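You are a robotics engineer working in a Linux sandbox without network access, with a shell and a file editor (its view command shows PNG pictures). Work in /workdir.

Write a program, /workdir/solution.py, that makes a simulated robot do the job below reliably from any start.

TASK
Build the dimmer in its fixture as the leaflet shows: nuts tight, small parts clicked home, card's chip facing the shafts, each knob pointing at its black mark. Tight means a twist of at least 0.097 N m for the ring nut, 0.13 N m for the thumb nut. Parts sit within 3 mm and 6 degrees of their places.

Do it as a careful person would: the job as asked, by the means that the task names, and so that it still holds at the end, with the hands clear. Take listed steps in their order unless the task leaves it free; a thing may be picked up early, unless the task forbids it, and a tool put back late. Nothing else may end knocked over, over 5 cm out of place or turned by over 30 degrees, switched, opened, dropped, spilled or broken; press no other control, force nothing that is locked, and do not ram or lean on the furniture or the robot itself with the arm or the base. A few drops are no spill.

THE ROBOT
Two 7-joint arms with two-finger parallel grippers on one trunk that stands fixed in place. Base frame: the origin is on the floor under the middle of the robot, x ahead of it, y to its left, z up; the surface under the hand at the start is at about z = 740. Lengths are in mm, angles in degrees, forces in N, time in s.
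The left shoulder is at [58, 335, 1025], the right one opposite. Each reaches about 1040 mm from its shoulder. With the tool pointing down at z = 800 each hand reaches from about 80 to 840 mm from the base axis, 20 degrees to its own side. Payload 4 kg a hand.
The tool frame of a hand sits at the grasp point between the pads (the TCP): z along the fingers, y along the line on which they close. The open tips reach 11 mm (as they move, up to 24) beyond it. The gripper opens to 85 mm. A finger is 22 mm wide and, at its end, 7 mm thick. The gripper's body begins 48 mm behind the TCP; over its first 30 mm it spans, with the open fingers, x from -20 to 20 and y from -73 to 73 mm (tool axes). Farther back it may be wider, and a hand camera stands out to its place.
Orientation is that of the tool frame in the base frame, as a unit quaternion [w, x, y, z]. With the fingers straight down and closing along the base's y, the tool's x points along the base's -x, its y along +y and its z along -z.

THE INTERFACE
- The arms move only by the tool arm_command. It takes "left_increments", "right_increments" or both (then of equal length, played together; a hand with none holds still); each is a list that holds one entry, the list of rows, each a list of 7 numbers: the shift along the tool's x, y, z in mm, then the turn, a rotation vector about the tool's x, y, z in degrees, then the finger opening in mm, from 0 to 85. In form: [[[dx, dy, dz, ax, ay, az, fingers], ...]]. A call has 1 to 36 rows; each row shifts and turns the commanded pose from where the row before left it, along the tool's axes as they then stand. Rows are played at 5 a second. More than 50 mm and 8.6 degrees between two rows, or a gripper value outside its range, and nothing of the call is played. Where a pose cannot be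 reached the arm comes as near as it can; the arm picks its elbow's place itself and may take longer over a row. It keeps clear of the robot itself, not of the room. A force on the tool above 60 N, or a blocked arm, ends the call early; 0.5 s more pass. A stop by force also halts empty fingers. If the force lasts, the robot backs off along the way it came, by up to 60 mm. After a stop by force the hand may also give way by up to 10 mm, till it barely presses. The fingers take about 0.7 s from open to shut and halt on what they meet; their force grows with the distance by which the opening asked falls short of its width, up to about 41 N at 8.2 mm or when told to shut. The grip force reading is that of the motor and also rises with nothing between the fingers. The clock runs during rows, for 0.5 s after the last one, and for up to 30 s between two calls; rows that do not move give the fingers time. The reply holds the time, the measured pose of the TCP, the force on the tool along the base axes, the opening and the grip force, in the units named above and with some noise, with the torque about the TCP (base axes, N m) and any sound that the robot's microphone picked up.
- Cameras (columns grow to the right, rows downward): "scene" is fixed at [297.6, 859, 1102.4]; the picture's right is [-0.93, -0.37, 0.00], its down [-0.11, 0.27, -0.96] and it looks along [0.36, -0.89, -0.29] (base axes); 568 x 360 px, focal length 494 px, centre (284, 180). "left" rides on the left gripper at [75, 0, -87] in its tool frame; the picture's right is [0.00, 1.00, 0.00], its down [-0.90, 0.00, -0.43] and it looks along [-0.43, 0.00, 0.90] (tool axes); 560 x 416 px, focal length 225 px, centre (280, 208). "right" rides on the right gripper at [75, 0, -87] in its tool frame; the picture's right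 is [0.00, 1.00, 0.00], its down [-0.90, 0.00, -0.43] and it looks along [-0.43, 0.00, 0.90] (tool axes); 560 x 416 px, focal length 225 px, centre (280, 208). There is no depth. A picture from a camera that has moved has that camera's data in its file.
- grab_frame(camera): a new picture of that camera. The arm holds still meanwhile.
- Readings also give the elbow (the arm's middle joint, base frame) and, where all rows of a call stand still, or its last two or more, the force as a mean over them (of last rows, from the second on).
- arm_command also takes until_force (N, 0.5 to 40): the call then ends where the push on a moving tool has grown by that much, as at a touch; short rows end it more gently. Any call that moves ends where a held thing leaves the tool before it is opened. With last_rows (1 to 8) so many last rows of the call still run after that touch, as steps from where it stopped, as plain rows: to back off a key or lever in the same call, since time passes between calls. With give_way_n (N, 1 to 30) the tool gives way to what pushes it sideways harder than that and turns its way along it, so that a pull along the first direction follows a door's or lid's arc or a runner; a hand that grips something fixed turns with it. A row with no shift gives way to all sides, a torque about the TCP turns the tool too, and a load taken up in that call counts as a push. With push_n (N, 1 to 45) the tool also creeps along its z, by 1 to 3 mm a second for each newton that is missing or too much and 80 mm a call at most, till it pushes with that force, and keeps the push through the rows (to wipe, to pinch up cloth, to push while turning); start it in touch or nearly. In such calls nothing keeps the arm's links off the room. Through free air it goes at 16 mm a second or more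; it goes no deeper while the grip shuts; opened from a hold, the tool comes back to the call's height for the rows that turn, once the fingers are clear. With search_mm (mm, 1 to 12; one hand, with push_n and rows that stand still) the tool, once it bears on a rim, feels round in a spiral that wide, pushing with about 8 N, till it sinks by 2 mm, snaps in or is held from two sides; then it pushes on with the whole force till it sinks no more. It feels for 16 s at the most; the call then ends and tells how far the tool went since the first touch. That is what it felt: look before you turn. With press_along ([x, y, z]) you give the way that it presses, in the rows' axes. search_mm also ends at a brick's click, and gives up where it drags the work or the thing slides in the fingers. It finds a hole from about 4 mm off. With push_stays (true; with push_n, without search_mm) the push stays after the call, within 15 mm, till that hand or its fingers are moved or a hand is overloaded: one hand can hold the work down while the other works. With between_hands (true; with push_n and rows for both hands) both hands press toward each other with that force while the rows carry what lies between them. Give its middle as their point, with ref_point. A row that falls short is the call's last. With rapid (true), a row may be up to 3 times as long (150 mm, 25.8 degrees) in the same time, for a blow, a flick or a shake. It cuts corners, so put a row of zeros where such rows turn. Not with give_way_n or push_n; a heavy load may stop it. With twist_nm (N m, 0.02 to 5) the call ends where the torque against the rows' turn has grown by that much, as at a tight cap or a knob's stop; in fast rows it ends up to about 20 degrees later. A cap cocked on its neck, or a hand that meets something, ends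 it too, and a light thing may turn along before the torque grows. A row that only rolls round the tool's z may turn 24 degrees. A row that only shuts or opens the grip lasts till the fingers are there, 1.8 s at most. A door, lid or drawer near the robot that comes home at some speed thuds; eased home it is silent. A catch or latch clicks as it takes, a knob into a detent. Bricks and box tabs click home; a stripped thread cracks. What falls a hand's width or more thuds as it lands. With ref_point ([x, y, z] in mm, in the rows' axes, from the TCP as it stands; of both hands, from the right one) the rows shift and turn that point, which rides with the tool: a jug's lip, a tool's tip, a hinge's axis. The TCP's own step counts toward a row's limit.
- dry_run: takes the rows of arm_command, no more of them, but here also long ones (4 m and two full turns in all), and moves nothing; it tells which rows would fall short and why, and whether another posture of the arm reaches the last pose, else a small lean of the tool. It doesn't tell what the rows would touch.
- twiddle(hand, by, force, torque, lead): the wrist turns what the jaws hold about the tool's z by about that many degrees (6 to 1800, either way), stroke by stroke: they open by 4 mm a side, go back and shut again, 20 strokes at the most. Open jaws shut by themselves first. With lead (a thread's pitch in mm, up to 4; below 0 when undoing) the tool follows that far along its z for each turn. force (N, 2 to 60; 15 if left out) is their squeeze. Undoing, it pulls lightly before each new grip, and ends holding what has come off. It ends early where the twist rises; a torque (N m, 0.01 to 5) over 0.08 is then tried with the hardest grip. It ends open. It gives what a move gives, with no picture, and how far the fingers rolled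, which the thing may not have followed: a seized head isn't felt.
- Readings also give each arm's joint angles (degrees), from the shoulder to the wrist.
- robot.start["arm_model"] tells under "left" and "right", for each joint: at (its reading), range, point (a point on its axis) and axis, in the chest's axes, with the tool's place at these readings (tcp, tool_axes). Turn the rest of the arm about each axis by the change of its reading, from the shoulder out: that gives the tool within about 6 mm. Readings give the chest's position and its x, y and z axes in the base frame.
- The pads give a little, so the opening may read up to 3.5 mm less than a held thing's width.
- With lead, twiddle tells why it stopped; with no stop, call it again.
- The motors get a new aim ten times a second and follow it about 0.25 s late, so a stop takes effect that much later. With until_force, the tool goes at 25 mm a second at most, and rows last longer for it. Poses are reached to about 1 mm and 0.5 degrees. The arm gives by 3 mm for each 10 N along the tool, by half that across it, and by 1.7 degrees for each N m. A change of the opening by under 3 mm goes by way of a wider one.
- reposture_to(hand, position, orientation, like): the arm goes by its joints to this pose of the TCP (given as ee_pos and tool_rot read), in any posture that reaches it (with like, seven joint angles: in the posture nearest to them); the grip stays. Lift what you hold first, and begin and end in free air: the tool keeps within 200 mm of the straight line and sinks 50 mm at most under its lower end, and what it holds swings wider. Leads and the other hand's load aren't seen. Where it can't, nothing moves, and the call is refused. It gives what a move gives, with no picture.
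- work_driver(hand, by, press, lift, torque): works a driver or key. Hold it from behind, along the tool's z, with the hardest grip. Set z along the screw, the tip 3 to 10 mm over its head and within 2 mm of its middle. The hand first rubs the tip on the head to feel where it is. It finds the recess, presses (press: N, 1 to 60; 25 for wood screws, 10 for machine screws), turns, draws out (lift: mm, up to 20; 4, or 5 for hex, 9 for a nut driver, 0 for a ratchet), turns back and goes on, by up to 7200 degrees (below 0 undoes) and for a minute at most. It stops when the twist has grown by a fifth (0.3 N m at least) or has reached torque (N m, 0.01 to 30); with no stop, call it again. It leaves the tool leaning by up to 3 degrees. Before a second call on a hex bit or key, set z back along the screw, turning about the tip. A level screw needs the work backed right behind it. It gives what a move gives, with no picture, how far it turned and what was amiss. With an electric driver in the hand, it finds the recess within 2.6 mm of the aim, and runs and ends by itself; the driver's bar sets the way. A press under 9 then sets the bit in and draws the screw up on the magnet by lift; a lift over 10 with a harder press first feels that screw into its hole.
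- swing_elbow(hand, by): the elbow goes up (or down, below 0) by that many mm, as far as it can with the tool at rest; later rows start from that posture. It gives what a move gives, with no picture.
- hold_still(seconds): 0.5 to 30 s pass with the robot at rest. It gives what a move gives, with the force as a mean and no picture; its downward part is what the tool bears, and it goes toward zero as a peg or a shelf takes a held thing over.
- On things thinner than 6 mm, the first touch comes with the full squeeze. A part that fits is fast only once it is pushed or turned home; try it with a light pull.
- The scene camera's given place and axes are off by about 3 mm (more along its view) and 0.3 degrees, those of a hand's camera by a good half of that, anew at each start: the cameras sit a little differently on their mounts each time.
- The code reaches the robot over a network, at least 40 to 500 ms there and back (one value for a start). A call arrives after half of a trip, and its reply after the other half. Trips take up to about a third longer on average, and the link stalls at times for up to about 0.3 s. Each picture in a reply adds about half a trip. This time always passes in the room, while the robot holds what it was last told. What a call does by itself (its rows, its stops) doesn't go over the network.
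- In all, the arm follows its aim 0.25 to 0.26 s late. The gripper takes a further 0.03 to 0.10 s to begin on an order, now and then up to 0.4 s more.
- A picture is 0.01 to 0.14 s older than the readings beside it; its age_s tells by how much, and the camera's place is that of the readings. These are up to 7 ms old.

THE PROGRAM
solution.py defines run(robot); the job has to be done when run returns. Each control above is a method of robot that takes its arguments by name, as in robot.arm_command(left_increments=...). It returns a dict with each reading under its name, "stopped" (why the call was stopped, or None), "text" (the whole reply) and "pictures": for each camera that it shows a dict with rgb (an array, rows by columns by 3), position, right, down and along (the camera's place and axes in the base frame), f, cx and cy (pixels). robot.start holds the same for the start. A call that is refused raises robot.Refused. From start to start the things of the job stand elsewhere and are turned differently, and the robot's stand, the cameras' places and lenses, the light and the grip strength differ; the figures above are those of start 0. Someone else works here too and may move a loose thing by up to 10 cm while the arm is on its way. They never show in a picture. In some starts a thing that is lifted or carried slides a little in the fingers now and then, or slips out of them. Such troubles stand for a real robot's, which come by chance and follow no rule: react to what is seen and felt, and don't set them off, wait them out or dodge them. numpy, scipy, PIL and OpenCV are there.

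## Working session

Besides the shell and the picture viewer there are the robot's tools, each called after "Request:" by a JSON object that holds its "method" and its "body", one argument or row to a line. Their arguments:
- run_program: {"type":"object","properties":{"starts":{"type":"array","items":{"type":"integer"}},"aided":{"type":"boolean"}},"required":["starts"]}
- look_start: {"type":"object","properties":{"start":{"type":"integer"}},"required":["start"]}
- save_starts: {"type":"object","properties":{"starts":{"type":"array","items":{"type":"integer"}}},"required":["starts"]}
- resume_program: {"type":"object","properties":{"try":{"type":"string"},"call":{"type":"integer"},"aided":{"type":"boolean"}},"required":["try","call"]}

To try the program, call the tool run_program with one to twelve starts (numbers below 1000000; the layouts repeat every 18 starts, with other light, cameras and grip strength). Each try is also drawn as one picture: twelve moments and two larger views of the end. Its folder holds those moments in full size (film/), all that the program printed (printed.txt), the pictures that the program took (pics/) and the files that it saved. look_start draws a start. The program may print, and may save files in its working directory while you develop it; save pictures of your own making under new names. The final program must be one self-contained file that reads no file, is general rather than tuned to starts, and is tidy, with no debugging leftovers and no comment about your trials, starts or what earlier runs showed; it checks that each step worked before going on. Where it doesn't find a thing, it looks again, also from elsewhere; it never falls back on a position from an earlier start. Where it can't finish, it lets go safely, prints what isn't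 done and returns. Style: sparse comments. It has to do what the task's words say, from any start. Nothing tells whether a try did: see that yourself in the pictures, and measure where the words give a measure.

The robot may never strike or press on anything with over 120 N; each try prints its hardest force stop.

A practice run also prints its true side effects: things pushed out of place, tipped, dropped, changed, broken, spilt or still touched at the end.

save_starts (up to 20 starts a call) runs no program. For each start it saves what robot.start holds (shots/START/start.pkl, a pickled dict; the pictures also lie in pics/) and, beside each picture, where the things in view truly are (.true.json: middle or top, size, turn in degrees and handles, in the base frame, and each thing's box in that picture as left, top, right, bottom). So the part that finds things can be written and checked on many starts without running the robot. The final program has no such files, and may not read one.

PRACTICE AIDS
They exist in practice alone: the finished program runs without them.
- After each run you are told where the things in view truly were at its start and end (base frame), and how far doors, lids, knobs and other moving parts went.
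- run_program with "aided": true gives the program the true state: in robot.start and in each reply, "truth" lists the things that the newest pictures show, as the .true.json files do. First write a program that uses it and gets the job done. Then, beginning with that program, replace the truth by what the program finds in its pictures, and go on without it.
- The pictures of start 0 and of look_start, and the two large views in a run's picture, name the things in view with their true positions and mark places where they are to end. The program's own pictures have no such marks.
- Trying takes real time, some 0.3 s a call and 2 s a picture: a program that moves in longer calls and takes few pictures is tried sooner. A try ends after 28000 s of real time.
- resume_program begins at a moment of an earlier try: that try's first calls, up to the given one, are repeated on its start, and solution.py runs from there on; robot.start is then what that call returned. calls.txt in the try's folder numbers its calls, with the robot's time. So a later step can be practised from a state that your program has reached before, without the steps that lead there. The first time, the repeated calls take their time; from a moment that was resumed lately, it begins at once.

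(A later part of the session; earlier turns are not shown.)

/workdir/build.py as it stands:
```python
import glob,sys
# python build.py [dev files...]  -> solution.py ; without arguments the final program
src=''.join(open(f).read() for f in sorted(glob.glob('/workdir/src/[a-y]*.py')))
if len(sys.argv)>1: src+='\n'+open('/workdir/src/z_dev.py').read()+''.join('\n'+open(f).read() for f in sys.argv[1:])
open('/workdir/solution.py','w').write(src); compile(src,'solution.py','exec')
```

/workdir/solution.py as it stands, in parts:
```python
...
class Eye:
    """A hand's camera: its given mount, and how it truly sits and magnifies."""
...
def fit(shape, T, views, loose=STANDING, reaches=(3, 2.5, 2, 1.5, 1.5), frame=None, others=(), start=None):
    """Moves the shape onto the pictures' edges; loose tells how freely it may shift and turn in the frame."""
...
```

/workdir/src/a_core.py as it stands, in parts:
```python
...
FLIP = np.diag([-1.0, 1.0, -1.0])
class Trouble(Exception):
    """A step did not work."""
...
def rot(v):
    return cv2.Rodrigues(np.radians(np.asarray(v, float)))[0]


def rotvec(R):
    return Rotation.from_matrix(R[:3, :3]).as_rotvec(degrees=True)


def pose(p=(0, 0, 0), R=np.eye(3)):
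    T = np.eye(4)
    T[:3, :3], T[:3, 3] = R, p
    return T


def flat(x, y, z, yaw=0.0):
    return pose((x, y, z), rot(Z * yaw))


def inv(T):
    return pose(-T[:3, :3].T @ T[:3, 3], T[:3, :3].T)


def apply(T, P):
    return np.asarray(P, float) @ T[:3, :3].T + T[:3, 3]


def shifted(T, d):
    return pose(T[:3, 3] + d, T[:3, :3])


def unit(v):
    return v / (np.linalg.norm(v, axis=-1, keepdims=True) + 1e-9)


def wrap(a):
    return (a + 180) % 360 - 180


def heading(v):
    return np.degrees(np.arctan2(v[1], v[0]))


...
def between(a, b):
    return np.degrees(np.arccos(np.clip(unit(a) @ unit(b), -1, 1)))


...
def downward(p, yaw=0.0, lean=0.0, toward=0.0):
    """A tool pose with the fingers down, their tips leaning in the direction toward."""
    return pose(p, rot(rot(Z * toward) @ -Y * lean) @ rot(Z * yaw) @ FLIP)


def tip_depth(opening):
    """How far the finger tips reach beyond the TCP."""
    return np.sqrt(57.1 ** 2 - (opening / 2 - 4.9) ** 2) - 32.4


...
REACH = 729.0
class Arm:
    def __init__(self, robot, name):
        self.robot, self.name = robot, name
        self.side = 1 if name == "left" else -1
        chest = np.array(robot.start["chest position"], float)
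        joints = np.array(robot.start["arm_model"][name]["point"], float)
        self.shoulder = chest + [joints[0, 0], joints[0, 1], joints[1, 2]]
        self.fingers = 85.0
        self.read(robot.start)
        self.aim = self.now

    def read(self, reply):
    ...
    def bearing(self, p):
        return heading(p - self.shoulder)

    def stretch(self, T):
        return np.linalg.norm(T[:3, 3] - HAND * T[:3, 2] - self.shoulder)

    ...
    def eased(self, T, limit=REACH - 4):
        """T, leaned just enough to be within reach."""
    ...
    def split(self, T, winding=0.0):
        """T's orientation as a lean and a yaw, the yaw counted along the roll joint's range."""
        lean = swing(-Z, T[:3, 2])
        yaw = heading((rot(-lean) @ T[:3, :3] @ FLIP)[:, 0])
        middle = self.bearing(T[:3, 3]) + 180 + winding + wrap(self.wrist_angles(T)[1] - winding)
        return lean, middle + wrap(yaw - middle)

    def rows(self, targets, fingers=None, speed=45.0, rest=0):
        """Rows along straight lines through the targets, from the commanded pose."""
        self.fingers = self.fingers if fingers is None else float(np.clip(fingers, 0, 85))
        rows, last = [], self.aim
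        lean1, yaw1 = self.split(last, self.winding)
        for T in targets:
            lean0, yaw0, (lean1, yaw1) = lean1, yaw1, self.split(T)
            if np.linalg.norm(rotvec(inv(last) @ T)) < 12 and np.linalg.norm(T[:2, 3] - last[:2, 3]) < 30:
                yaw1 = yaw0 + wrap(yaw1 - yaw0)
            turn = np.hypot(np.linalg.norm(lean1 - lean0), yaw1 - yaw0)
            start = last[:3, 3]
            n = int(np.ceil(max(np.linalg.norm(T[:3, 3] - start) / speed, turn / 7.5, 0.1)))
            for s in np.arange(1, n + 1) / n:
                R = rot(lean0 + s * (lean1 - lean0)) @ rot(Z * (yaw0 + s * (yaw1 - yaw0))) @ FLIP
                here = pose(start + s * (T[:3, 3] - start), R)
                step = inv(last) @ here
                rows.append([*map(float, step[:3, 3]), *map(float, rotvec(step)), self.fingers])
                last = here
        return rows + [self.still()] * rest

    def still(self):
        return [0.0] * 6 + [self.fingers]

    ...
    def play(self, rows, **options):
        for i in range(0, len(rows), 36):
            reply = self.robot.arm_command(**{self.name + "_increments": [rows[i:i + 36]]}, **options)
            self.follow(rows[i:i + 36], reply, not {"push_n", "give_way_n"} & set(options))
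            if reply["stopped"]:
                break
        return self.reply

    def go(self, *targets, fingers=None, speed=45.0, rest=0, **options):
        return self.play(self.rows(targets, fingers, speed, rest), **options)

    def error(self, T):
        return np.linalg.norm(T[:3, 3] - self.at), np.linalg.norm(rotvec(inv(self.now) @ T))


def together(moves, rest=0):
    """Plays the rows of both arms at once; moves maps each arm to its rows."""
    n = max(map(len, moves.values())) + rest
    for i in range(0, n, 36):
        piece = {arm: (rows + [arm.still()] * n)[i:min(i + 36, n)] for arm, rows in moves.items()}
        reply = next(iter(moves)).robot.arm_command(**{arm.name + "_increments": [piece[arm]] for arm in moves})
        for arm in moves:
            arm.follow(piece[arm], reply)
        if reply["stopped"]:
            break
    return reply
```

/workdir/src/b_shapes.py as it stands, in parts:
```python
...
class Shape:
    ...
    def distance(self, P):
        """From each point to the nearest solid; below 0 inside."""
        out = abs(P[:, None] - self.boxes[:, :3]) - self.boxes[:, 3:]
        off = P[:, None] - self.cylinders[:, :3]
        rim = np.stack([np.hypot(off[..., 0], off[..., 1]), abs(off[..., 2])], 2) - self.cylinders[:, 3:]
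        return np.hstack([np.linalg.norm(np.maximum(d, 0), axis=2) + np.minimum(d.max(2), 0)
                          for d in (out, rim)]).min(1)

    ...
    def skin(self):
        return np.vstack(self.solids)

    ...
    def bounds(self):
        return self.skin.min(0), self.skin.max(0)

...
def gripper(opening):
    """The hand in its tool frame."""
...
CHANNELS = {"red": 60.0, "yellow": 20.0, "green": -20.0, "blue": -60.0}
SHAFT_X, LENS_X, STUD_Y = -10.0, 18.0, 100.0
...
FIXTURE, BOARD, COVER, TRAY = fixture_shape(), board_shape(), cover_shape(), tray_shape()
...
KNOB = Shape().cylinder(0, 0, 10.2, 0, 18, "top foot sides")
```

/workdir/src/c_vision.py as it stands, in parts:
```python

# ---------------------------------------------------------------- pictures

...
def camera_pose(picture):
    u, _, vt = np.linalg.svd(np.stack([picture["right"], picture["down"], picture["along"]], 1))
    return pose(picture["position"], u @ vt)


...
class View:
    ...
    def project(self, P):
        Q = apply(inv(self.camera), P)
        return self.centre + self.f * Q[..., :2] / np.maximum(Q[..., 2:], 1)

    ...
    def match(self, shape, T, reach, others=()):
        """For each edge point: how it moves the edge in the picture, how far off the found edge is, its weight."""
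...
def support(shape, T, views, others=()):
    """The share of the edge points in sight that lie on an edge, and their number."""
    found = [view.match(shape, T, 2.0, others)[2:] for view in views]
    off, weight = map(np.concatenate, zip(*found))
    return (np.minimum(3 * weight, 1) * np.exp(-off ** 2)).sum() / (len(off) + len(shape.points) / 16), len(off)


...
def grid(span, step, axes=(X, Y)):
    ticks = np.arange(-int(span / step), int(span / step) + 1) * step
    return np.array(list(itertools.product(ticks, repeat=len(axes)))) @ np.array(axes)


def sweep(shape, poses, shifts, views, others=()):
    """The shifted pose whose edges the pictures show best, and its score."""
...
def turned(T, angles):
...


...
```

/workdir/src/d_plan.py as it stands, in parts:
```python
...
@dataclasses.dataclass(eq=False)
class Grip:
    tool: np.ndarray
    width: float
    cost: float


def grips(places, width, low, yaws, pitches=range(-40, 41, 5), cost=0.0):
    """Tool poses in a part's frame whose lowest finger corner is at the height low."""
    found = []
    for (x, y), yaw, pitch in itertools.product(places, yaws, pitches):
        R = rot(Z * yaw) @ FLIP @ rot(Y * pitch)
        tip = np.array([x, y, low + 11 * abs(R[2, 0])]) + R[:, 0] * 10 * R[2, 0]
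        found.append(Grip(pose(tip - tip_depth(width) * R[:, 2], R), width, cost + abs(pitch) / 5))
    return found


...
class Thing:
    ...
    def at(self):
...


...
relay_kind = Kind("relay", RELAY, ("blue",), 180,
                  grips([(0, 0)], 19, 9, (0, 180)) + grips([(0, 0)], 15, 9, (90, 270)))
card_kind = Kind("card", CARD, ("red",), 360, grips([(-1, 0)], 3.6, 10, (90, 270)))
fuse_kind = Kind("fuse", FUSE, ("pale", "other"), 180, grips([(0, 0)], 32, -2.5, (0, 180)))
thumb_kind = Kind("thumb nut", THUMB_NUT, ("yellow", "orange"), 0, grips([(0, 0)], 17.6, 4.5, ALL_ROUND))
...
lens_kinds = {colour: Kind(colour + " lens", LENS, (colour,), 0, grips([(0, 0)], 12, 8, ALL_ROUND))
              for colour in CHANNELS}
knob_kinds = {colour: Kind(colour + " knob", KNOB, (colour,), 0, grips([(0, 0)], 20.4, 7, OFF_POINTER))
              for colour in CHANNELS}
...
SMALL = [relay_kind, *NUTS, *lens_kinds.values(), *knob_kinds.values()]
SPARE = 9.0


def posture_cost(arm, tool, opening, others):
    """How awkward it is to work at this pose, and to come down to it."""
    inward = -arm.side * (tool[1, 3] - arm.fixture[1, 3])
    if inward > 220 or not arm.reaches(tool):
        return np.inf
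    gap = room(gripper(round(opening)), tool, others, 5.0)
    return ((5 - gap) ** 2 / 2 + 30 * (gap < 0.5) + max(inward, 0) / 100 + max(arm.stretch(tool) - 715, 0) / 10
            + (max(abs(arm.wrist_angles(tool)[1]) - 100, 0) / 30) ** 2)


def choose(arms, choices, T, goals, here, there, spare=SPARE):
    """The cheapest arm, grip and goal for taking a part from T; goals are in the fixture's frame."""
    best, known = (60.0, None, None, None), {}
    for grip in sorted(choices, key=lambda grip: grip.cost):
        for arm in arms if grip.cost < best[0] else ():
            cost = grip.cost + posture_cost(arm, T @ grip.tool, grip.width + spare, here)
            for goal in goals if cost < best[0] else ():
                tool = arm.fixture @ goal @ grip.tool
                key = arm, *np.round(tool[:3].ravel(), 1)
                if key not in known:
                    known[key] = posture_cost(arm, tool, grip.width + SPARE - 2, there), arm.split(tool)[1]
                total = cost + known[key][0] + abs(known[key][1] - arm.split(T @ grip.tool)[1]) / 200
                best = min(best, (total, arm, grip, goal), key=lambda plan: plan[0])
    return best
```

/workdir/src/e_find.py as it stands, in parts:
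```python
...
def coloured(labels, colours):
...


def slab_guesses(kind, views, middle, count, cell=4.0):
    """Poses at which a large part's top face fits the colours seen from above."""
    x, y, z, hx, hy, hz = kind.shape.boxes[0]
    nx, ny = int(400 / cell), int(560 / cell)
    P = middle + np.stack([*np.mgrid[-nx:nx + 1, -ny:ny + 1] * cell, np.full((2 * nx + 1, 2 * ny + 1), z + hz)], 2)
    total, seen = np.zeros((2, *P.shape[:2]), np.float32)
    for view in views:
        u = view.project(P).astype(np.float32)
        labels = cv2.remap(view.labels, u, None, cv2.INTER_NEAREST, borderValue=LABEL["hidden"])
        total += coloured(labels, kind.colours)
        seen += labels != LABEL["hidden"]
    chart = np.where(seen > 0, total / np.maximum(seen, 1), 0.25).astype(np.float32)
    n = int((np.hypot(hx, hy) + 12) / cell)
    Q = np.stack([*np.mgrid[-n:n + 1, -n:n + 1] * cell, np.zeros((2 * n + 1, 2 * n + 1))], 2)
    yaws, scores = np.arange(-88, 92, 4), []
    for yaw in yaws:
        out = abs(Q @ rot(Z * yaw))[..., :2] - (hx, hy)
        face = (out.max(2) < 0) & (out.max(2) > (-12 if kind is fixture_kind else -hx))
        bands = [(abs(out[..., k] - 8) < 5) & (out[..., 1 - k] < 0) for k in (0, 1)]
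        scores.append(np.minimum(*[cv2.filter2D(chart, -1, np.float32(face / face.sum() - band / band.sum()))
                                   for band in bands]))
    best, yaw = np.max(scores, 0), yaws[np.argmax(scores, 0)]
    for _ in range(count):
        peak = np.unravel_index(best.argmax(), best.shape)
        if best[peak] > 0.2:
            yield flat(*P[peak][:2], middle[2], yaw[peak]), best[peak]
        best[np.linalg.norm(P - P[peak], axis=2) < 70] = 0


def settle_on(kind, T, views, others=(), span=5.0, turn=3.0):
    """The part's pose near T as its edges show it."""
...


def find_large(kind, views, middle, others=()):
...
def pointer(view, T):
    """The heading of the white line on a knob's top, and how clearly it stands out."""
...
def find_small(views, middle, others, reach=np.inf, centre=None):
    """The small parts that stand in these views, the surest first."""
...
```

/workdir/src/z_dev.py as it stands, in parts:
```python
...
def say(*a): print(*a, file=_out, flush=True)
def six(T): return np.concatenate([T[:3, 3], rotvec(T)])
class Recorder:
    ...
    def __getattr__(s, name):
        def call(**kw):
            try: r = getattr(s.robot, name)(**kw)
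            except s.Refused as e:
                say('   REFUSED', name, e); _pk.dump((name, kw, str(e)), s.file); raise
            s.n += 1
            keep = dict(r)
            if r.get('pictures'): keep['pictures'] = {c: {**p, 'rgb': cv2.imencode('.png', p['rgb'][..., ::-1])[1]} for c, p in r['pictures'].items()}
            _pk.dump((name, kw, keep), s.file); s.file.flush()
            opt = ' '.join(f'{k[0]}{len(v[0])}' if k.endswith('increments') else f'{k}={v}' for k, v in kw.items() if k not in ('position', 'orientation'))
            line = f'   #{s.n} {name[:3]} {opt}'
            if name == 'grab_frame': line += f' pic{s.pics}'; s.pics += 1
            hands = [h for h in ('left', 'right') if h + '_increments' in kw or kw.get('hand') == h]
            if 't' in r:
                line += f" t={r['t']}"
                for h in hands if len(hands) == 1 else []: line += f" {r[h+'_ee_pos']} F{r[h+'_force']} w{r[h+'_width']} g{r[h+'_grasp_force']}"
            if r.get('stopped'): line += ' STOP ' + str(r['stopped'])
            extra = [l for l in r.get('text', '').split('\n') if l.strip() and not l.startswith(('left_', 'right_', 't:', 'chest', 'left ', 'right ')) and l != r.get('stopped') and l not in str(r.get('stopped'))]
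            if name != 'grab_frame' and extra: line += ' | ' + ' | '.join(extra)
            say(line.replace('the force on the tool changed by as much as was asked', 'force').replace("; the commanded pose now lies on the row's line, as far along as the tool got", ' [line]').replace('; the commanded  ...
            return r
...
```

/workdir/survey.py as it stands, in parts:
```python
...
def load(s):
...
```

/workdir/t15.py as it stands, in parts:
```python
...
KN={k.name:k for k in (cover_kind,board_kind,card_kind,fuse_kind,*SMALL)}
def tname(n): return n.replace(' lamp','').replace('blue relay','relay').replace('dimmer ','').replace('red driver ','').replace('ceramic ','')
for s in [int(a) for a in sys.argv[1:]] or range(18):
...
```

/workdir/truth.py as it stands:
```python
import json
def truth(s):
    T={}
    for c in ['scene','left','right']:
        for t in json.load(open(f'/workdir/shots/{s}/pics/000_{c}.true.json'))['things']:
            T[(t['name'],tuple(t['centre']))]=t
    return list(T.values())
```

```bash
cd /workdir && python - <<'E'
p='/workdir/src/a_core.py'; s=open(p).read()
old=s[s.index('    def rows(self'):s.index('    def still(self')]
new='''    def path(self, targets, speed):
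        """Poses a row apart along straight lines through the targets, from the commanded pose."""
        path = [self.aim]
        lean1, yaw1 = self.split(self.aim, self.winding)
        for T in targets:
            lean0, yaw0, (lean1, yaw1) = lean1, yaw1, self.split(T)
            if np.linalg.norm(rotvec(inv(path[-1]) @ T)) < 20 and apart(T, path[-1]) < 35:
                yaw1 = yaw0 + wrap(yaw1 - yaw0)
            turn = np.hypot(np.linalg.norm(lean1 - lean0), yaw1 - yaw0)
            start = path[-1][:3, 3]
            n = int(np.ceil(max(np.linalg.norm(T[:3, 3] - start) / speed, turn / 7.5, 0.1) - 1e-3))
            for s in np.arange(1, n + 1) / n:
                R = rot(lean0 + s * (lean1 - lean0)) @ rot(Z * (yaw0 + s * (yaw1 - yaw0))) @ FLIP
                path.append(pose(start + s * (T[:3, 3] - start), R))
        return path

    def rows(self, targets, fingers=None, speed=45.0, rest=0):
        self.fingers = self.fingers if fingers is None else float(np.clip(fingers, 0, 85))
        path = self.path(targets, speed)
        steps = [inv(a) @ b for a, b in zip(path, path[1:])]
        return [[*map(float, T[:3, 3]), *map(float, rotvec(T)), self.fingers] for T in steps] + [self.still()] * rest

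'''
s=s.replace(old,new)
s=s.replace('''def unit(v):''','''def apart(A, B):
    return np.linalg.norm(A[:2, 3] - B[:2, 3])


def unit(v):''')
s=s.replace('''        self.fingers = 85.0
        self.read(robot.start)
        self.aim = self.now
''','''        self.fingers, self.fixture, self.load = 85.0, None, None
        self.read(robot.start)
        self.aim = self.now
        self.eye = Eye(robot.start["pictures"][name], self.now)
''')
s=s.replace('''    def error(self, T):
        return np.linalg.norm(T[:3, 3] - self.at), np.linalg.norm(rotvec(inv(self.now) @ T))
''','''    def error(self, T):
        return np.linalg.norm(T[:3, 3] - self.at), np.linalg.norm(rotvec(inv(self.now) @ T))

    def settle(self, T, within=0.8, tries=3, **options):
        """Goes to T and corrects what the tool misses it by."""
        for _ in range(tries):
            self.go(T, rest=3, **options)
            far, turn = self.error(T)
            if self.reply["stopped"] or (far < within and turn < 0.8):
                break

    def grip(self, fingers):
        self.fingers = float(fingers)
        return self.play([self.still()] * 2)

    def look(self):
        picture = self.robot.grab_frame(camera=self.name)["pictures"][self.name]
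        self.eye.mounts = self.eye.mounts[-14:] + [inv(self.now) @ camera_pose(picture)]
        return View(self.eye, picture, self.width)
''')
open(p,'w').write(s)
p='/workdir/src/d_plan.py'; s=open(p).read()
s=s.replace("grips([(0, 0)], 19, 9, (0, 180)) + grips([(0, 0)], 15, 9, (90, 270))","grips([(0, 0)], 19, 11, (0, 180)) + grips([(0, 0)], 15, 11, (90, 270))")
s=s.replace("3.6, 10,","3.6, 12,").replace("32, -2.5,","32, -1.8,").replace("grip.width + SPARE - 2","grip.width + RELEASE").replace("SPARE = 9.0","SPARE, RELEASE = 9.0, 5.0")
s=s.replace('''def posture_cost''','''def rough_grips(kind):
    """For moving a large part nearer: the hand may also lean across it, and the part tips to match."""
    own = grips([(0, y) for y in (-80, -40, 0, 40, 80)], 58, 6, (90, 270)) if kind is cover_kind else kind.grips
    found = []
    for grip, roll in itertools.product(own, (0, -6, 6, -12, 12) if kind.shape.radius > 50 else (0,)):
        tip = grip.tool[:3, 3] + tip_depth(grip.width) * grip.tool[:3, 2]
        tipped = pose(tip + Z * abs(roll) * grip.width / 100, rot(unit(grip.tool[:3, 0] * (1, 1, 0)) * roll)) @ pose(-tip)
        found.append(Grip(tipped @ grip.tool, grip.width, grip.cost + abs(roll) * 1.5 + abs(tip[1]) / 10, tipped))
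    return found


def posture_cost''').replace('''    width: float
    cost: float
''','''    width: float
    cost: float
''')
s=s.replace(", tipped))",'))')
open(p,'w').write(s)
E
cat > src/f_job.py <<'E'


# ---------------------------------------------------------------- the job

@dataclasses.dataclass
class Step:
    """A part and its seat on the base part; rim is the height over the seat at which it first can touch."""
    name: str
    kind: Kind
    base: Kind
    seat: np.ndarray
    rim: float
    push: float = 0.0
    thread: float = 0.0
    pitch: float = 0.0
    torque: float = 0.0


MARK = 135.0
STEPS = [
    Step("board", board_kind, fixture_kind, flat(0, 0, 20), 7),
    Step("relay", relay_kind, board_kind, flat(13, 40, 2.5), 4.5, push=18),
    Step("card", card_kind, board_kind, flat(13, 0, 2), 5.3, push=14),
    Step("fuse", fuse_kind, board_kind, flat(13, -40, 9.5), 5, push=26),
    Step("cover", cover_kind, fixture_kind, flat(0, 0, 14), 55),
    *[Step(f"{side} thumb nut", thumb_kind, fixture_kind, flat(0, y, 44), 13, thread=4.8, pitch=0.8, torque=0.2)
      for side, y in (("left", STUD_Y), ("right", -STUD_Y))],
    *[Step(f"ring nut of the {colour} channel", ring_kind, board_kind, flat(SHAFT_X, y, 24), 25,
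           thread=5.4, pitch=0.75, torque=0.15) for colour, y in CHANNELS.items()],
    *[Step(f"{colour} lens", lens_kinds[colour], cover_kind, flat(LENS_X, y, 24), 6, push=12)
      for colour, y in CHANNELS.items()],
    *[Step(f"{colour} knob", knob_kinds[colour], board_kind, flat(SHAFT_X, y, 35, MARK), 14, push=15)
      for colour, y in CHANNELS.items()],
]
IN_TRAY = {card_kind: flat(25, 45, 4), fuse_kind: flat(24.5, -45, 15.3)}
# Places to look from, beside the fixture: x, y outward, height, yaw, lean.
STATIONS = [(-50, 215, 160, 10, 0), (50, 215, 150, 179, 25), (-95, 125, 160, -15, 0), (70, 335, 150, 170, 25),
            (-75, 345, 160, 35, 0), (70, 125, 150, 190, 30)]
FIXTURE_VIEWS = [(30, 50, 95, 0, 30), (20, 50, 110, 0, 0), (-10, 40, 110, 90, 0), (-30, 50, 110, 179, 12)]
PARK = (-120, 400, 160, 170, 0)
BENCH = np.array([600.0, 0.0, 740.0])


def clicked(reply):
    return "heard" in reply["text"] and any(word in reply["text"] for word in ("snap", "click"))


class Job:
    def __init__(self, robot):
        self.robot = robot
        self.arms = [Arm(robot, name) for name in ("left", "right")]
        self.middle = BENCH
        self.built, self.loose, self.views = [Thing(fixture_kind, np.eye(4))], [], []

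    # ------------------------------------------------------------ moving

    def assembly(self, arm):
        return [Thing(thing.kind, arm.fixture @ thing.pose) for thing in self.built]

    def station(self, arm, x, y, height, yaw, lean):
        return arm.eased(downward(self.middle + (x, y * arm.side, height), yaw * arm.side, lean))

    def headroom(self, arm, T, P):
        """How far the tool has to rise from T for its points P to pass over everything."""
        P = apply(T, P)
        rise = self.middle[2] + (30 if arm.load else 86) - P[:, 2].min()
        for shape, U in self.assembly(arm) + self.loose if arm.load else ():
            Q = apply(inv(U), P)
            over = ((Q > shape.bounds[0] - 25) & (Q < shape.bounds[1] + 25))[:, :2].all(1)
            if over.any():
                rise = max(rise, apply(U, shape.skin)[:, 2].max() + 12 - P[over, 2].min())
        return rise

    def route(self, arm, target):
        """Up, across at a safe height and down again, keeping away from the leaflet behind the fixture."""
        corners = []
        if apart(arm.aim, target) > 60 or arm.load:
            corners = [shifted(T, -X * max(T[0, 3] - self.middle[0] - 40, 0)) for T in (arm.aim, target)]
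        path = arm.path([*corners, target], 28)
        P = gripper(round(max(arm.width, arm.fingers))).skin[::3]
        if arm.load:
            P = np.vstack([P, apply(arm.load.pose, arm.load.kind.shape.skin)])
        heights = np.array([T[2, 3] + self.headroom(arm, arm.eased(T, REACH + 2), P) for T in path])
        steps = abs(np.subtract.outer(*[np.arange(len(path))] * 2))
        heights = (heights - 14 * np.maximum(steps - 1, 0)).max(1)
        if not arm.load:
            heights = np.maximum(heights, [T[2, 3] for T in path])
        return [arm.eased(pose((*T[:2, 3], z), T[:3, :3]), REACH + 2) for T, z in zip(path, heights)]

    def travel(self, arm, target, fingers=None):
        """Takes the tool to the target, or with a load to a place above it."""
        other = self.arms[arm is self.arms[0]]
        if apart(other.now, self.station(other, *PARK)) > 40:
            self.travel_alone(other, self.station(other, *PARK))
        self.travel_alone(arm, target, fingers)

    def travel_alone(self, arm, target, fingers=None):
        way = self.route(arm, target)
        rows = arm.rows(way + [target] * (not arm.load), fingers, 32, rest=3)
        if not arm.load:
            rows[0][6] = max(rows[0][6], arm.width)
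        reply = arm.play(rows)
        if reply["stopped"] or apart(arm.now, target) > 12:
            raise Trouble(f"the {arm.name} hand did not get to its place: {reply['stopped']}")

    def both_to(self, station):
        moves = {}
        for arm in self.arms:
            target = self.station(arm, *station)
            moves[arm] = arm.rows(self.route(arm, target) + [target], 85)
        together(moves, rest=3)

    # ------------------------------------------------------------ looking

    def find_fixture(self):
        pictures = self.robot.start["pictures"]
        views = [View(arm.eye, pictures[arm.name], arm.width) for arm in self.arms]
        views.append(View(Eye(pictures["scene"], np.eye(4)), pictures["scene"]))
        for station in STATIONS:
            for T, _ in slab_guesses(fixture_kind, views, BENCH, 1):
                self.middle = T[:3, 3]
                if all(self.calibrate(arm, T) for arm in self.arms):
                    self.middle = np.mean([arm.fixture[:3, 3] for arm in self.arms], 0)
                    return
            self.middle = BENCH
            self.both_to(station)
            views = views[-4:] + [arm.look() for arm in self.arms]
        raise Trouble("the fixture was not found")

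    def calibrate(self, arm, T):
        views = []
        for station in FIXTURE_VIEWS:
            self.travel(arm, self.station(arm, *station))
            views.append(arm.look())
        arm.eye.errors = np.zeros(7)
        arm.fixture = calibrate(arm.eye, sweep(FIXTURE, turned(T, range(-4, 5, 2)), grid(10, 1.5), views)[0], views)
        return support(FIXTURE, arm.fixture, views)[0] > 0.55

    def large(self, arm):
        return self.assembly(arm) + [thing for thing in self.loose if thing.kind.shape.radius > 50]

    def survey(self, wanted):
        """Looks over the bench from one pair of places after another, till a part of this kind is seen."""
        self.loose, self.views = [], []
        for k in range(0, len(STATIONS), 2):
            views = []
            for station in STATIONS[k:k + 2]:
                self.both_to(station)
                views += [arm.look() for arm in self.arms]
            for kind in (tray_kind, cover_kind, board_kind):
                if all(thing.kind is not kind for thing in self.built + self.loose):
                    found = find_large(kind, views, self.middle, self.large(self.arms[0]))
                    self.loose += [found] if found and found.score > 0.45 else []
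            self.note(find_small(views, self.middle, self.large(self.arms[0])))
            self.views = self.views or views
            if self.candidates(wanted):
                return
        raise Trouble(f"no {wanted.name} was found")

    def note(self, things):
        self.loose = [old for old in self.loose if old.kind not in SMALL
                      or all(apart(old.pose, new.pose) > 12 for new in things)] + things

    def candidates(self, kind):
        if kind in IN_TRAY:
            return [Thing(kind, thing.pose @ IN_TRAY[kind]) for thing in self.loose if thing.kind is tray_kind]
        return sorted([thing for thing in self.loose if thing.kind is kind and thing.score > 0.55],
                      key=lambda thing: -min(thing.score, 0.75))

    def look_closely(self, arm, thing):
        """Renews what is known of the things around the part, and returns it as it now stands."""
        view = arm.look()
        for old in [old for old in self.loose if old.kind not in SMALL and apart(old.pose, thing.pose) < 100]:
            self.loose.remove(old)
            others = self.large(arm)
            new = settle_on(old.kind, old.pose, [view], others)
            if new.score < 0.5 and (old.kind is thing.kind or thing.kind in IN_TRAY):
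                new = find_large(old.kind, [view], self.middle, others)
            self.loose.append(new if new and new.score > 0.45 else old)
            if self.loose[-1] is old and (old.kind is thing.kind or thing.kind in IN_TRAY):
                self.loose.pop()
        if thing in self.loose:
            self.loose.remove(thing)
        self.note(find_small([view], self.middle, self.large(arm), 150, thing.at))
        near = [new for new in self.candidates(thing.kind) if apart(new.pose, thing.pose) < 150]
        return min(near, key=lambda new: apart(new.pose, thing.pose), default=None)

    # ------------------------------------------------------------ fetching

    def plan(self, thing, choices, goals, staging=False):
        fixed = self.assembly(self.arms[0])
        here = fixed + [other for other in self.loose if other is not thing]
        return choose(self.arms, choices, thing.pose, goals, here, here if staging else fixed)

    def fetch(self, kind, goals):
        """Picks up a part of this kind with a grip that suits one of the goals; returns the arm and that goal."""
        for _ in range(8):
            if not self.candidates(kind):
                self.survey(kind)
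            thing = min(self.candidates(kind), key=lambda thing: apart(thing.pose, self.arms[0].fixture @ goals[0])
                        - 2000 * min(thing.score, 0.7))
            cost, arm, grip, goal = self.plan(thing, kind.grips, goals)
            spot = None
            if cost > 25 and kind not in IN_TRAY:
                cost, arm, grip, spot = self.plan_stop(thing, goals) or (cost, arm, grip, None)
            if arm is None:
                raise Trouble(f"the {kind.name} is out of reach")
            tool = thing.pose @ grip.tool
            up = max(42, self.middle[2] + 56 + tip_depth(grip.width) - tool[2, 3])
            self.travel(arm, arm.eased(shifted(tool, Z * up)), min(grip.width + 24, 85))
            seen = self.look_closely(arm, thing)
            if seen is None:
                continue
            turn = wrap(heading(seen.pose[:3, 0]) - heading(thing.pose[:3, 0]))
            if kind.period == 180 and abs(turn) > 90:
                seen.pose, turn = turned(seen.pose, [180])[0], wrap(turn + 180)
            if apart(seen.pose, thing.pose) > 12 or abs(turn) > 15:
                continue
            self.take(arm, seen, grip)
            if spot is None:
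                return arm, grip, goal
            self.put_down(arm, grip, arm.fixture @ spot)
        raise Trouble(f"the {kind.name} could not be picked up")

    def take(self, arm, thing, grip):
        tool = thing.pose @ grip.tool
        above = thing.kind.shape.bounds[1][2] - grip.tool[2, 3] + tip_depth(grip.width) + 6
        arm.go(arm.eased(shifted(tool, Z * min(above, arm.at[2] - tool[2, 3])), REACH + 2),
               fingers=grip.width + SPARE, speed=15, rest=3)
        arm.settle(tool, 0.9, 2, speed=5, until_force=5)
        if arm.reply["stopped"] or arm.error(tool)[0] > 2.5:
            raise Trouble(f"the fingers did not get round the {thing.kind.name}")
        arm.grip(0)
        if not grip.width - 2.5 < arm.width < grip.width + 2:
            raise Trouble(f"the fingers closed to {arm.width} mm on the {thing.kind.name}")
        miss = apply(inv(arm.now), tool[:3, 3])
        arm.load = Thing(thing.kind, pose(miss * (1, 0, 1)) @ inv(grip.tool))
        self.loose = [other for other in self.loose if other is not thing]
        self.after_take(arm)
        arm.go(shifted(arm.aim, Z * 12), speed=4)
        self.check_grip(arm, grip)

    def after_take(self, arm):
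        pass

    def check_grip(self, arm, grip):
        if arm.width < grip.width - 2.5 or "left the tool" in (arm.reply["stopped"] or ""):
            name, arm.load = arm.load.kind.name, None
            raise Trouble(f"the {name} slipped out of the fingers")

    def free_spots(self, thing):
        """Poses on the bench at which the survey showed nothing but bench, the handiest first."""
        low, high = thing.kind.shape.bounds
        P = np.array(list(itertools.product(np.arange(low[0] - 16, high[0] + 20, 8),
                                            np.arange(low[1] - 16, high[1] + 20, 8), [0])))
        cells, share = seen_from_above(self.views, ("bench",), self.middle, 0)
        own = thing.kind.shape.distance(apply(inv(thing.pose), cells.reshape(-1, 3))).reshape(share.shape) < 6
        free, spots = (share > 0.3) | own, []
        for x, y, yaw in itertools.product(range(-180, 161, 20), range(-400, 381, 20), range(0, 180, 15)):
            T = flat(*self.middle + (x, y, 0), yaw)
            i, j = np.rint((apply(T, P) - cells[0, 0])[:, :2].T / CELL).astype(int)
            if free[i.clip(0, free.shape[0] - 1), j.clip(0, free.shape[1] - 1)].all():
                spots += turned(T, (0, 180))
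        return sorted(spots, key=lambda T: apart(T, thing.pose) + 5 * max(
            min(np.linalg.norm((T[:3, 3] - arm.shoulder)[:2]) for arm in self.arms) - 640, 0))

    def plan_stop(self, thing, goals):
        """A plan for setting the part down where it can be gripped anew."""
        rough, tried = rough_grips(thing.kind), []
        for T in self.free_spots(thing):
            if len(tried) < 40 and all(apart(T, U) > 50 or between(T[:3, 0], U[:3, 0]) > 25 for U in tried):
                tried.append(T)
                plan = self.plan(thing, rough, [inv(self.arms[0].fixture) @ T], True)
                self.loose.remove(thing)
                then = plan[1] and self.plan(Thing(thing.kind, T), thing.kind.grips, goals)
                self.loose.append(thing)
                if then and then[0] < 14:
                    return plan
        return None

    def put_down(self, arm, grip, T):
        tool = T @ inv(arm.load.pose)
        self.travel(arm, tool)
        self.check_grip(arm, grip)
        arm.go(shifted(tool, Z * 20), speed=10)
        arm.go(shifted(tool, -Z * 10), speed=2, until_force=4)
        self.loose.append(Thing(arm.load.kind, T))
        self.let_go(arm)

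    def let_go(self, arm, up=45):
        arm.aim, arm.load = arm.now, None
        arm.grip(min(arm.width + RELEASE, 85))
        arm.go(shifted(arm.aim, Z * 6), arm.eased(shifted(arm.aim, Z * up), REACH + 2), speed=12, rest=3)

    # ------------------------------------------------------------ fitting

    def base_pose(self, arm, step, view):
        """Where the part that carries this one is, as this picture shows it."""
        things = self.assembly(arm)
        base = next(thing for thing in things if thing.kind is step.base)
        others = [thing for thing in things if thing is not base]
        if arm.load:
            others.append((arm.load.kind.shape, view.tool @ arm.load.pose))
        return fit(base.kind.shape, base.pose, [view], (1, 1, 0, 0, 0, 0.3), (2, 1.5, 1.5), others=others)

    def see_load(self, arm, view):
        kind, T = arm.load.kind, view.tool @ arm.load.pose
        if kind is not fuse_kind:
            frame = pose(apply(view.tool, Z * 18), T[:3, :3] @ rot(Z * heading(T[:3, :3].T @ view.tool[:3, 0])))
            T = fit(kind.shape, T, [view], (1, 0.3, 0, 0, 0.5 * (kind.period > 0), 0.5 * (kind.period > 0)), frame=frame)
        if kind.shape is KNOB:
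            angle, clearly = pointer(view, T)
            T = turned(T, [wrap(angle - heading(T[:3, 0])) * (clearly > 0.2)])[0]
        arm.load.pose = inv(view.tool) @ T

    def insert(self, arm, step, grip, turn):
        """Brings the held part onto its seat, or a nut onto its thread; returns the seat."""
        base = next(thing for thing in self.assembly(arm) if thing.kind is step.base).pose
        self.travel(arm, base @ step.seat @ turn @ inv(arm.load.pose))
        for attempt in range(3):
            self.check_grip(arm, grip)
            tool = base @ step.seat @ turn @ inv(arm.load.pose)
            arm.settle(arm.eased(shifted(tool, Z * (step.rim + 9)), REACH + 2), 1.5, 2, speed=5, until_force=5)
            self.check_grip(arm, grip)
            view = arm.look()
            self.see_load(arm, view)
            base = self.base_pose(arm, step, view)
            seat = base @ step.seat @ turn
            tool = seat @ inv(arm.load.pose)
            arm.settle(arm.eased(shifted(tool, Z * (step.rim + 3)), REACH + 4), 0.6, 3, speed=3)
            if self.press(arm, step, grip, tool, 2 + attempt):
                return seat
            arm.go(shifted(arm.aim, Z * (tool[2, 3] + step.rim + 4 - arm.at[2])), speed=4)
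        raise Trouble(f"the {step.name} did not go home")

    def press(self, arm, step, grip, tool, search):
        def gap():
            return arm.at[2] - tool[2, 3] - step.thread

        def push(**options):
            down = [float(v) for v in -arm.now[2, :3]]
            return arm.play([arm.still()] * (3 if options else 12), push_n=step.push or 9, press_along=down, **options)

        if step.rim > 40:
            arm.go(shifted(tool, Z * 30), speed=4, until_force=4, rest=2)
        heard = clicked(arm.go(shifted(tool, -Z * 2.5), speed=1.5, until_force=4))
        self.check_grip(arm, grip)
        if not heard and gap() > (step.rim - 1.3 if step.push else 1.5):
            heard = clicked(push(search_mm=search))
        if not heard and gap() < step.rim - 1.3 and (step.push or gap() > 1.5):
            heard = clicked(push())
        self.check_grip(arm, grip)
        return heard if step.push else gap() < 1.5

    def screw_down(self, step, seat):
        """Turns a nut till the twist has twice risen to the torque."""
        grip = grips([(0, 0)], step.kind.grips[0].width, step.kind.grips[0].tool[2, 3], [0], [0])[0]
        low = 2.5 if step.kind is ring_kind else 4.5
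        arm = min(self.arms, key=lambda arm: arm.stretch(downward(apply(arm.fixture, seat[:3, 3]))))
        p = apply(arm.fixture, seat[:3, 3]) + Z * low
        depth, rolled, tight = tip_depth(grip.width), 0.0, 0

        def place(up):
            R = arm.eased(downward(p + Z * (up + depth), arm.bearing(p) + 255), REACH + 2)[:3, :3]
            return pose(p + Z * up - R[:, 2] * depth, R)

        self.travel(arm, place(45), grip.width + SPARE)
        for _ in range(10):
            left = step.thread - step.pitch * rolled / 360
            arm.settle(place(max(left, 1.0)), 0.7, 3, fingers=grip.width + SPARE, speed=5, until_force=5)
            if arm.reply["stopped"]:
                break
            reply = arm.read(self.robot.twiddle(hand=arm.name, by=900, lead=step.pitch, torque=step.torque))
            arm.aim, arm.fingers = arm.now, arm.width
            rolled += abs(reply["fingers rolled"])
            tight = tight + 1 if "torque asked" in (reply["stopped"] or "") else 0
            if (tight > 1 and abs(reply["fingers rolled"]) < 30) or left < -1.5:
                break
        self.let_go(arm)
        if tight < 2:
            raise Trouble(f"the {step.name} did not come tight")

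    def do(self, step):
        kind = step.kind
        turns = [flat(0, 0, 0, a) for a in range(0, 360, 360 if kind.shape is KNOB else kind.period or 15)]
        base = next(thing for thing in self.built if thing.kind is step.base).pose
        goals = [base @ step.seat @ turn for turn in turns]
        arm, grip, goal = self.fetch(kind, goals)
        seat = self.insert(arm, step, grip, inv(base @ step.seat) @ goal)
        self.let_go(arm)
        self.check(arm, step, seat)
        if step.thread:
            self.screw_down(step, self.built[-1].pose)

    def check(self, arm, step, seat):
        view = arm.look()
        if step.kind.shape.radius > 50:
            seat = fit(step.kind.shape, seat, [view], (2, 2, 0, 0, 0, 1), others=self.assembly(arm))
        self.built.append(Thing(step.kind, inv(arm.fixture) @ seat))

    def back_off(self):
        for arm in self.arms:
            if arm.at[2] < self.middle[2] + 110:
                self.let_go(arm, 30)
            arm.load = None
        self.loose = []


def run(robot):
    job, left = Job(robot), list(STEPS)
    try:
        job.find_fixture()
        while left:
            for attempt in range(4):
                try:
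                    job.do(left[0])
                    break
                except Trouble as trouble:
                    print(f"{left[0].name}: {trouble}")
                    job.back_off()
            else:
                raise Trouble(f"gave up on the {left[0].name}")
            left.pop(0)
    except Trouble as trouble:
        print(f"{trouble}; not done:", ", ".join(step.name for step in left))
    job.both_to(PARK)
E
python - <<'E'
p='/workdir/src/e_find.py'; s=open(p).read()
old=s[s.index('def slab_guesses'):s.index('    yaws, scores')]
new='''CELL = 4.0


def seen_from_above(views, colours, middle, height):
    """A grid of points at this height over the bench, and the share of views in which each has these colours."""
    P = middle + np.stack([*np.mgrid[-100:101, -140:141] * CELL, np.full((201, 281), height)], 2)
    total, seen = np.zeros((2, *P.shape[:2]), np.float32)
    for view in views:
        u = view.project(P).astype(np.float32)
        labels = cv2.remap(view.labels, u, None, cv2.INTER_NEAREST, borderValue=LABEL["hidden"])
        total += coloured(labels, colours)
        seen += labels != LABEL["hidden"]
    return P, np.where(seen > 0, total / np.maximum(seen, 1), 0.25).astype(np.float32)


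def slab_guesses(kind, views, middle, count):
    """Poses at which a large part's top face fits the colours seen from above."""
    _, _, z, hx, hy, hz = kind.shape.boxes[0]
    P, chart = seen_from_above(views, kind.colours, middle, z + hz)
    n = int((np.hypot(hx, hy) + 12) / CELL)
    Q = np.stack([*np.mgrid[-n:n + 1, -n:n + 1] * CELL, np.zeros((2 * n + 1, 2 * n + 1))], 2)
'''
open(p,'w').write(s.replace(old,new))
E
cat > t16.py <<'E'
from survey import *
KN={k.name:k for k in (fixture_kind,tray_kind,cover_kind,board_kind)}
for s in [int(a) for a in sys.argv[1:]] or (0,3,5,6,11):
    V,tr,F=load(s); V=[v for v in V if v.tag!='cal']
    class Rb: start=pickle.load(open(f'shots/{s}/start.pkl','rb'))
    job=Job(Rb); job.middle=F[:3,3]; job.views=V
    for a in job.arms: a.fixture=F
    known=[Thing(KN[n],T) for n,T in pickle.load(open(f'/tmp/known{s}.pkl','rb'))]
    job.loose=known[1:]+find_small(V,F[:3,3],known)
    for kind,goal in ((board_kind,flat(0,0,20)),(cover_kind,flat(0,0,14))):
        th=job.candidates(kind)[0]; t0=time.time(); p=job.plan(th,kind.grips,[goal]); 
        if p[0]>25:
            n=len(job.free_spots(th)); t1=time.time(); p=job.plan_stop(th,[goal])
            print(s,kind.name,six(th.pose),n,p and (round(p[0],1),p[1].name,p[2].tool[:3,3],between(p[2].tool[:3,2],-Z),p[2].tool[2,1],six(F@p[3])),round(t1-t0,1),round(time.time()-t1,1))
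E
python t16.py
```

```text
0 cover [ 766.37   -3.81  740.      0.     -0.   -178.77] 322 (np.float64(9.3), 'right', array([ 0.  ,  6.41, 31.46]), np.float64(35.0000001636537), np.float64(0.0), array([ 540., -110.,  740.,    0.,    0.,    0.])) 1.3 1.3
3 cover [900.08 -92.5  740.     0.    -0.    16.68] 502 (np.float64(35.7), 'left', array([-3.08, 87.52, 38.67]), np.float64(41.46982977355782), np.float64(0.20791169055033001), array([ 640., -190.,  740.,    0.,    0.,    0.])) 1.2 1.2
5 board [831.25 238.74 740.     0.     0.   176.39] 976 (np.float64(12.9), 'left', array([-5.29, 28.15, 43.25]), np.float64(35.0000001636537), np.float64(0.0), array([ 590., -190.,  740.,    0.,    0.,    0.])) 1.5 1.8
6 cover [ 814.59 -150.66  740.      0.     -0.    172.95] 8 None 1.2 2.3
11 cover [836.5   17.39 740.    -0.    -0.    -8.93] 178 (np.float64(20.7), 'right', array([ -1.66, -46.41,  34.86]), np.float64(35.44578405718263), np.float64(-0.10452846314051457), array([ 570., -220.,  740.,    0.,    0.,    0.])) 1.3 1.2
```

```bash
cd /workdir && df -h . | tail -1 && du -sh runs && python - <<'E'
p='/workdir/src/d_plan.py'; s=open(p).read()
s=s.replace('''class Grip:
    tool: np.ndarray
    width: float
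    cost: float
''','''class Grip:
    """The tool's pose in a part's frame before the fingers shut, and after."""
    tool: np.ndarray
    shut: np.ndarray
    width: float
    cost: float
''')
s=s.replace('''        found.append(Grip(pose(tip - tip_depth(width) * R[:, 2], R), width, cost + abs(pitch) / 5))''','''        tool = pose(tip - tip_depth(width) * R[:, 2], R)
        found.append(Grip(tool, tool, width, cost + abs(pitch) / 5))''')
s=s.replace("Grip(tipped @ grip.tool, grip.width,","Grip(tipped @ grip.tool, grip.tool, grip.width,")
s=s.replace("tool = arm.fixture @ goal @ grip.tool","tool = arm.fixture @ goal @ grip.shut")
open(p,'w').write(s)
p='/workdir/src/f_job.py'; s=open(p).read()
s=s.replace("@ inv(grip.tool))","@ inv(grip.shut))")
s=s.replace("        grip = grips([(0, 0)], step.kind.grips[0].width, step.kind.grips[0].tool[2, 3], [0], [0])[0]\n","        grip = step.kind.grips[0]\n")
open(p,'w').write(s)
E
cat > d1.py <<'E'
import traceback as _tb
QUICK=False
_truth=[None]
def _tname(n): return n.replace(' lamp','').replace('blue relay','relay').replace('dimmer ','').replace('red driver ','').replace('ceramic ','')
def _cmp(kind,T):
    c=apply(T,(kind.shape.bounds[0]+kind.shape.bounds[1])/2)
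    L=[t for t in _truth[0] or [] if _tname(t['name'])==kind.name]
    if not L: return ''
    t=min(L,key=lambda t:np.linalg.norm(c-t['centre']))
    y=wrap(t['yaw']+(-135 if kind.shape is KNOB else 90)-heading(T[:3,0]))
    return f" TRUE d={np.round(t['centre']-c,1)} yaw={y if kind.period or kind.shape is KNOB else 0:.0f} tilt={t.get('tilt')}"
def _wrap(cls,name,after=None,before=None):
    f=getattr(cls,name)
    def g(*a,**k):
        t0=_tm.process_time(); b=before(*a,**k) if before else None
        r=f(*a,**k)
        if after: after(r,b,_tm.process_time()-t0,*a,**k)
        return r
    setattr(cls,name,g)
_look=Arm.look
def _look2(self):
    r=self.robot.grab_frame(camera=self.name); _truth[0]=r.get('truth'); picture=r['pictures'][self.name]
    self.eye.mounts = self.eye.mounts[-14:] + [inv(self.now) @ camera_pose(picture)]
    v=View(self.eye, picture, self.width); self.last=v
    _pk.dump(('meta',dict(arm=self.name,errors=self.eye.errors,mount=self.eye.mount,width=self.width,fixture=self.fixture,now=self.now,load=self.load and (self.load.kind.name,self.load.pose),
        built=[(t.kind.name,t.pose) for t in _job[0].built],loose=[(t.kind.name,t.pose,t.score) for t in _job[0].loose],caller=[f.name for f in _tb.extract_stack() if f.name not in ('g','_look2','<listcomp>')][-3:]),None),self.robot.file); self.robot.file.flush()
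    return v
Arm.look=_look2
_job=[None]
_wrap(Job,'calibrate',lambda r,b,dt,j,a,T: say('>> cal',a.name,r,six(a.fixture),a.eye.errors))
_wrap(Job,'survey',lambda r,b,dt,j,w: say('>> survey',w.name,f'{dt:.0f}s',[(t.kind.name,*map(int,t.at[:2]),int(t.score*100)) for t in j.loose]))
_wrap(Job,'look_closely',lambda r,b,dt,j,a,t: say('>> hover',a.name,t.kind.name,f'{dt:.1f}s',None if r is None else f'{six(inv(t.pose)@r.pose)[[0,1,2,5]]} s={r.score:.2f}'+_cmp(t.kind,r.pose)))
_wrap(Job,'plan_stop',lambda r,b,dt,j,t,g: say('>> STOP plan',r and (r[0],r[1].name,six(r[3]))))
_wrap(Job,'take',before=lambda j,a,t,g: say('>> take',a.name,t.kind.name,t.at,f'w={g.width} cost={g.cost:.1f} lean={between(g.tool[:3,2],-Z):.0f} yaw={a.split(t.pose@g.tool)[1]:.0f} stretch={a.stretch(t.pose@g.tool):.0f}'))
def _after_take(j,a):
    v=a.look(); say('>> taken',a.width,a.reply[a.name+'_grasp_force'],_cmp(a.load.kind,v.tool@a.load.pose))
Job.after_take=_after_take
_wrap(Job,'see_load',lambda r,b,dt,j,a,v: say('>> inhand',a.load.pose[:3,3]-b[:3,3],rotvec(a.load.pose@inv(b)),'sup %.2f %d'%support(a.load.kind.shape,v.tool@a.load.pose,[v]),_cmp(a.load.kind,v.tool@a.load.pose)),lambda j,a,v:a.load.pose.copy())
_wrap(Job,'base_pose',lambda r,b,dt,j,a,s,v: say('>> base',six(inv(a.fixture)@r)[[0,1,5]]))
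_wrap(Job,'press',lambda r,b,dt,j,a,s,g,T,n: say('>> press',s.name,r,a.at-T[:3,3],f"{a.reply['t']-b:.0f}s"),lambda j,a,*x:a.reply['t'])
def _chk(r,b,dt,j,a,s,seat):
    T=a.fixture@j.built[-1].pose; say('>> check',six(inv(seat)@T)[[0,1,5]],'sup %.2f %d'%support(s.kind.shape,T,[a.last],j.assembly(a)[:-1]),_cmp(s.kind,T))
_wrap(Job,'check',_chk)
_wrap(Job,'do',before=lambda j,s: say('>> ====',s.name,'t=',max(a.reply['t'] for a in j.arms),'call',j.robot.n,_tm.strftime('%H:%M:%S'),f'cpu={_tm.process_time():.0f}'))
_init=Job.__init__
def _init2(s,r): _init(s,r); _job[0]=s
Job.__init__=_init2
def _quick(j,step,seat): pass
_print=print
def print(*a,**k):
    if 'file' in k: _print(*a,**k)
    else: _print(*a); _print('>> !!',*a,file=_out,flush=True)
_run=run
def run(robot):
    if QUICK: Job.screw_down=_quick
    try: _run(Recorder(robot))
    except Exception: say('>> CRASH',_tb.format_exc()); raise
    say('>> END',_tm.strftime('%H:%M:%S'),f'cpu={_tm.process_time():.0f}')
E
echo "QUICK=True" > quick.py; python build.py d1.py quick.py && python t16.py 3
```

```text
/dev/vda        252G  1.8G   80G   3% /
362M	runs
3 cover [900.08 -92.5  740.     0.    -0.    16.68] 502 (np.float64(35.6), 'left', array([-3.08, 87.52, 38.67]), np.float64(41.46982977355782), np.float64(-0.20791169055033001), array([ 640., -190.,  740.,    0.,    0.,    0.])) 1.6 1.9
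```

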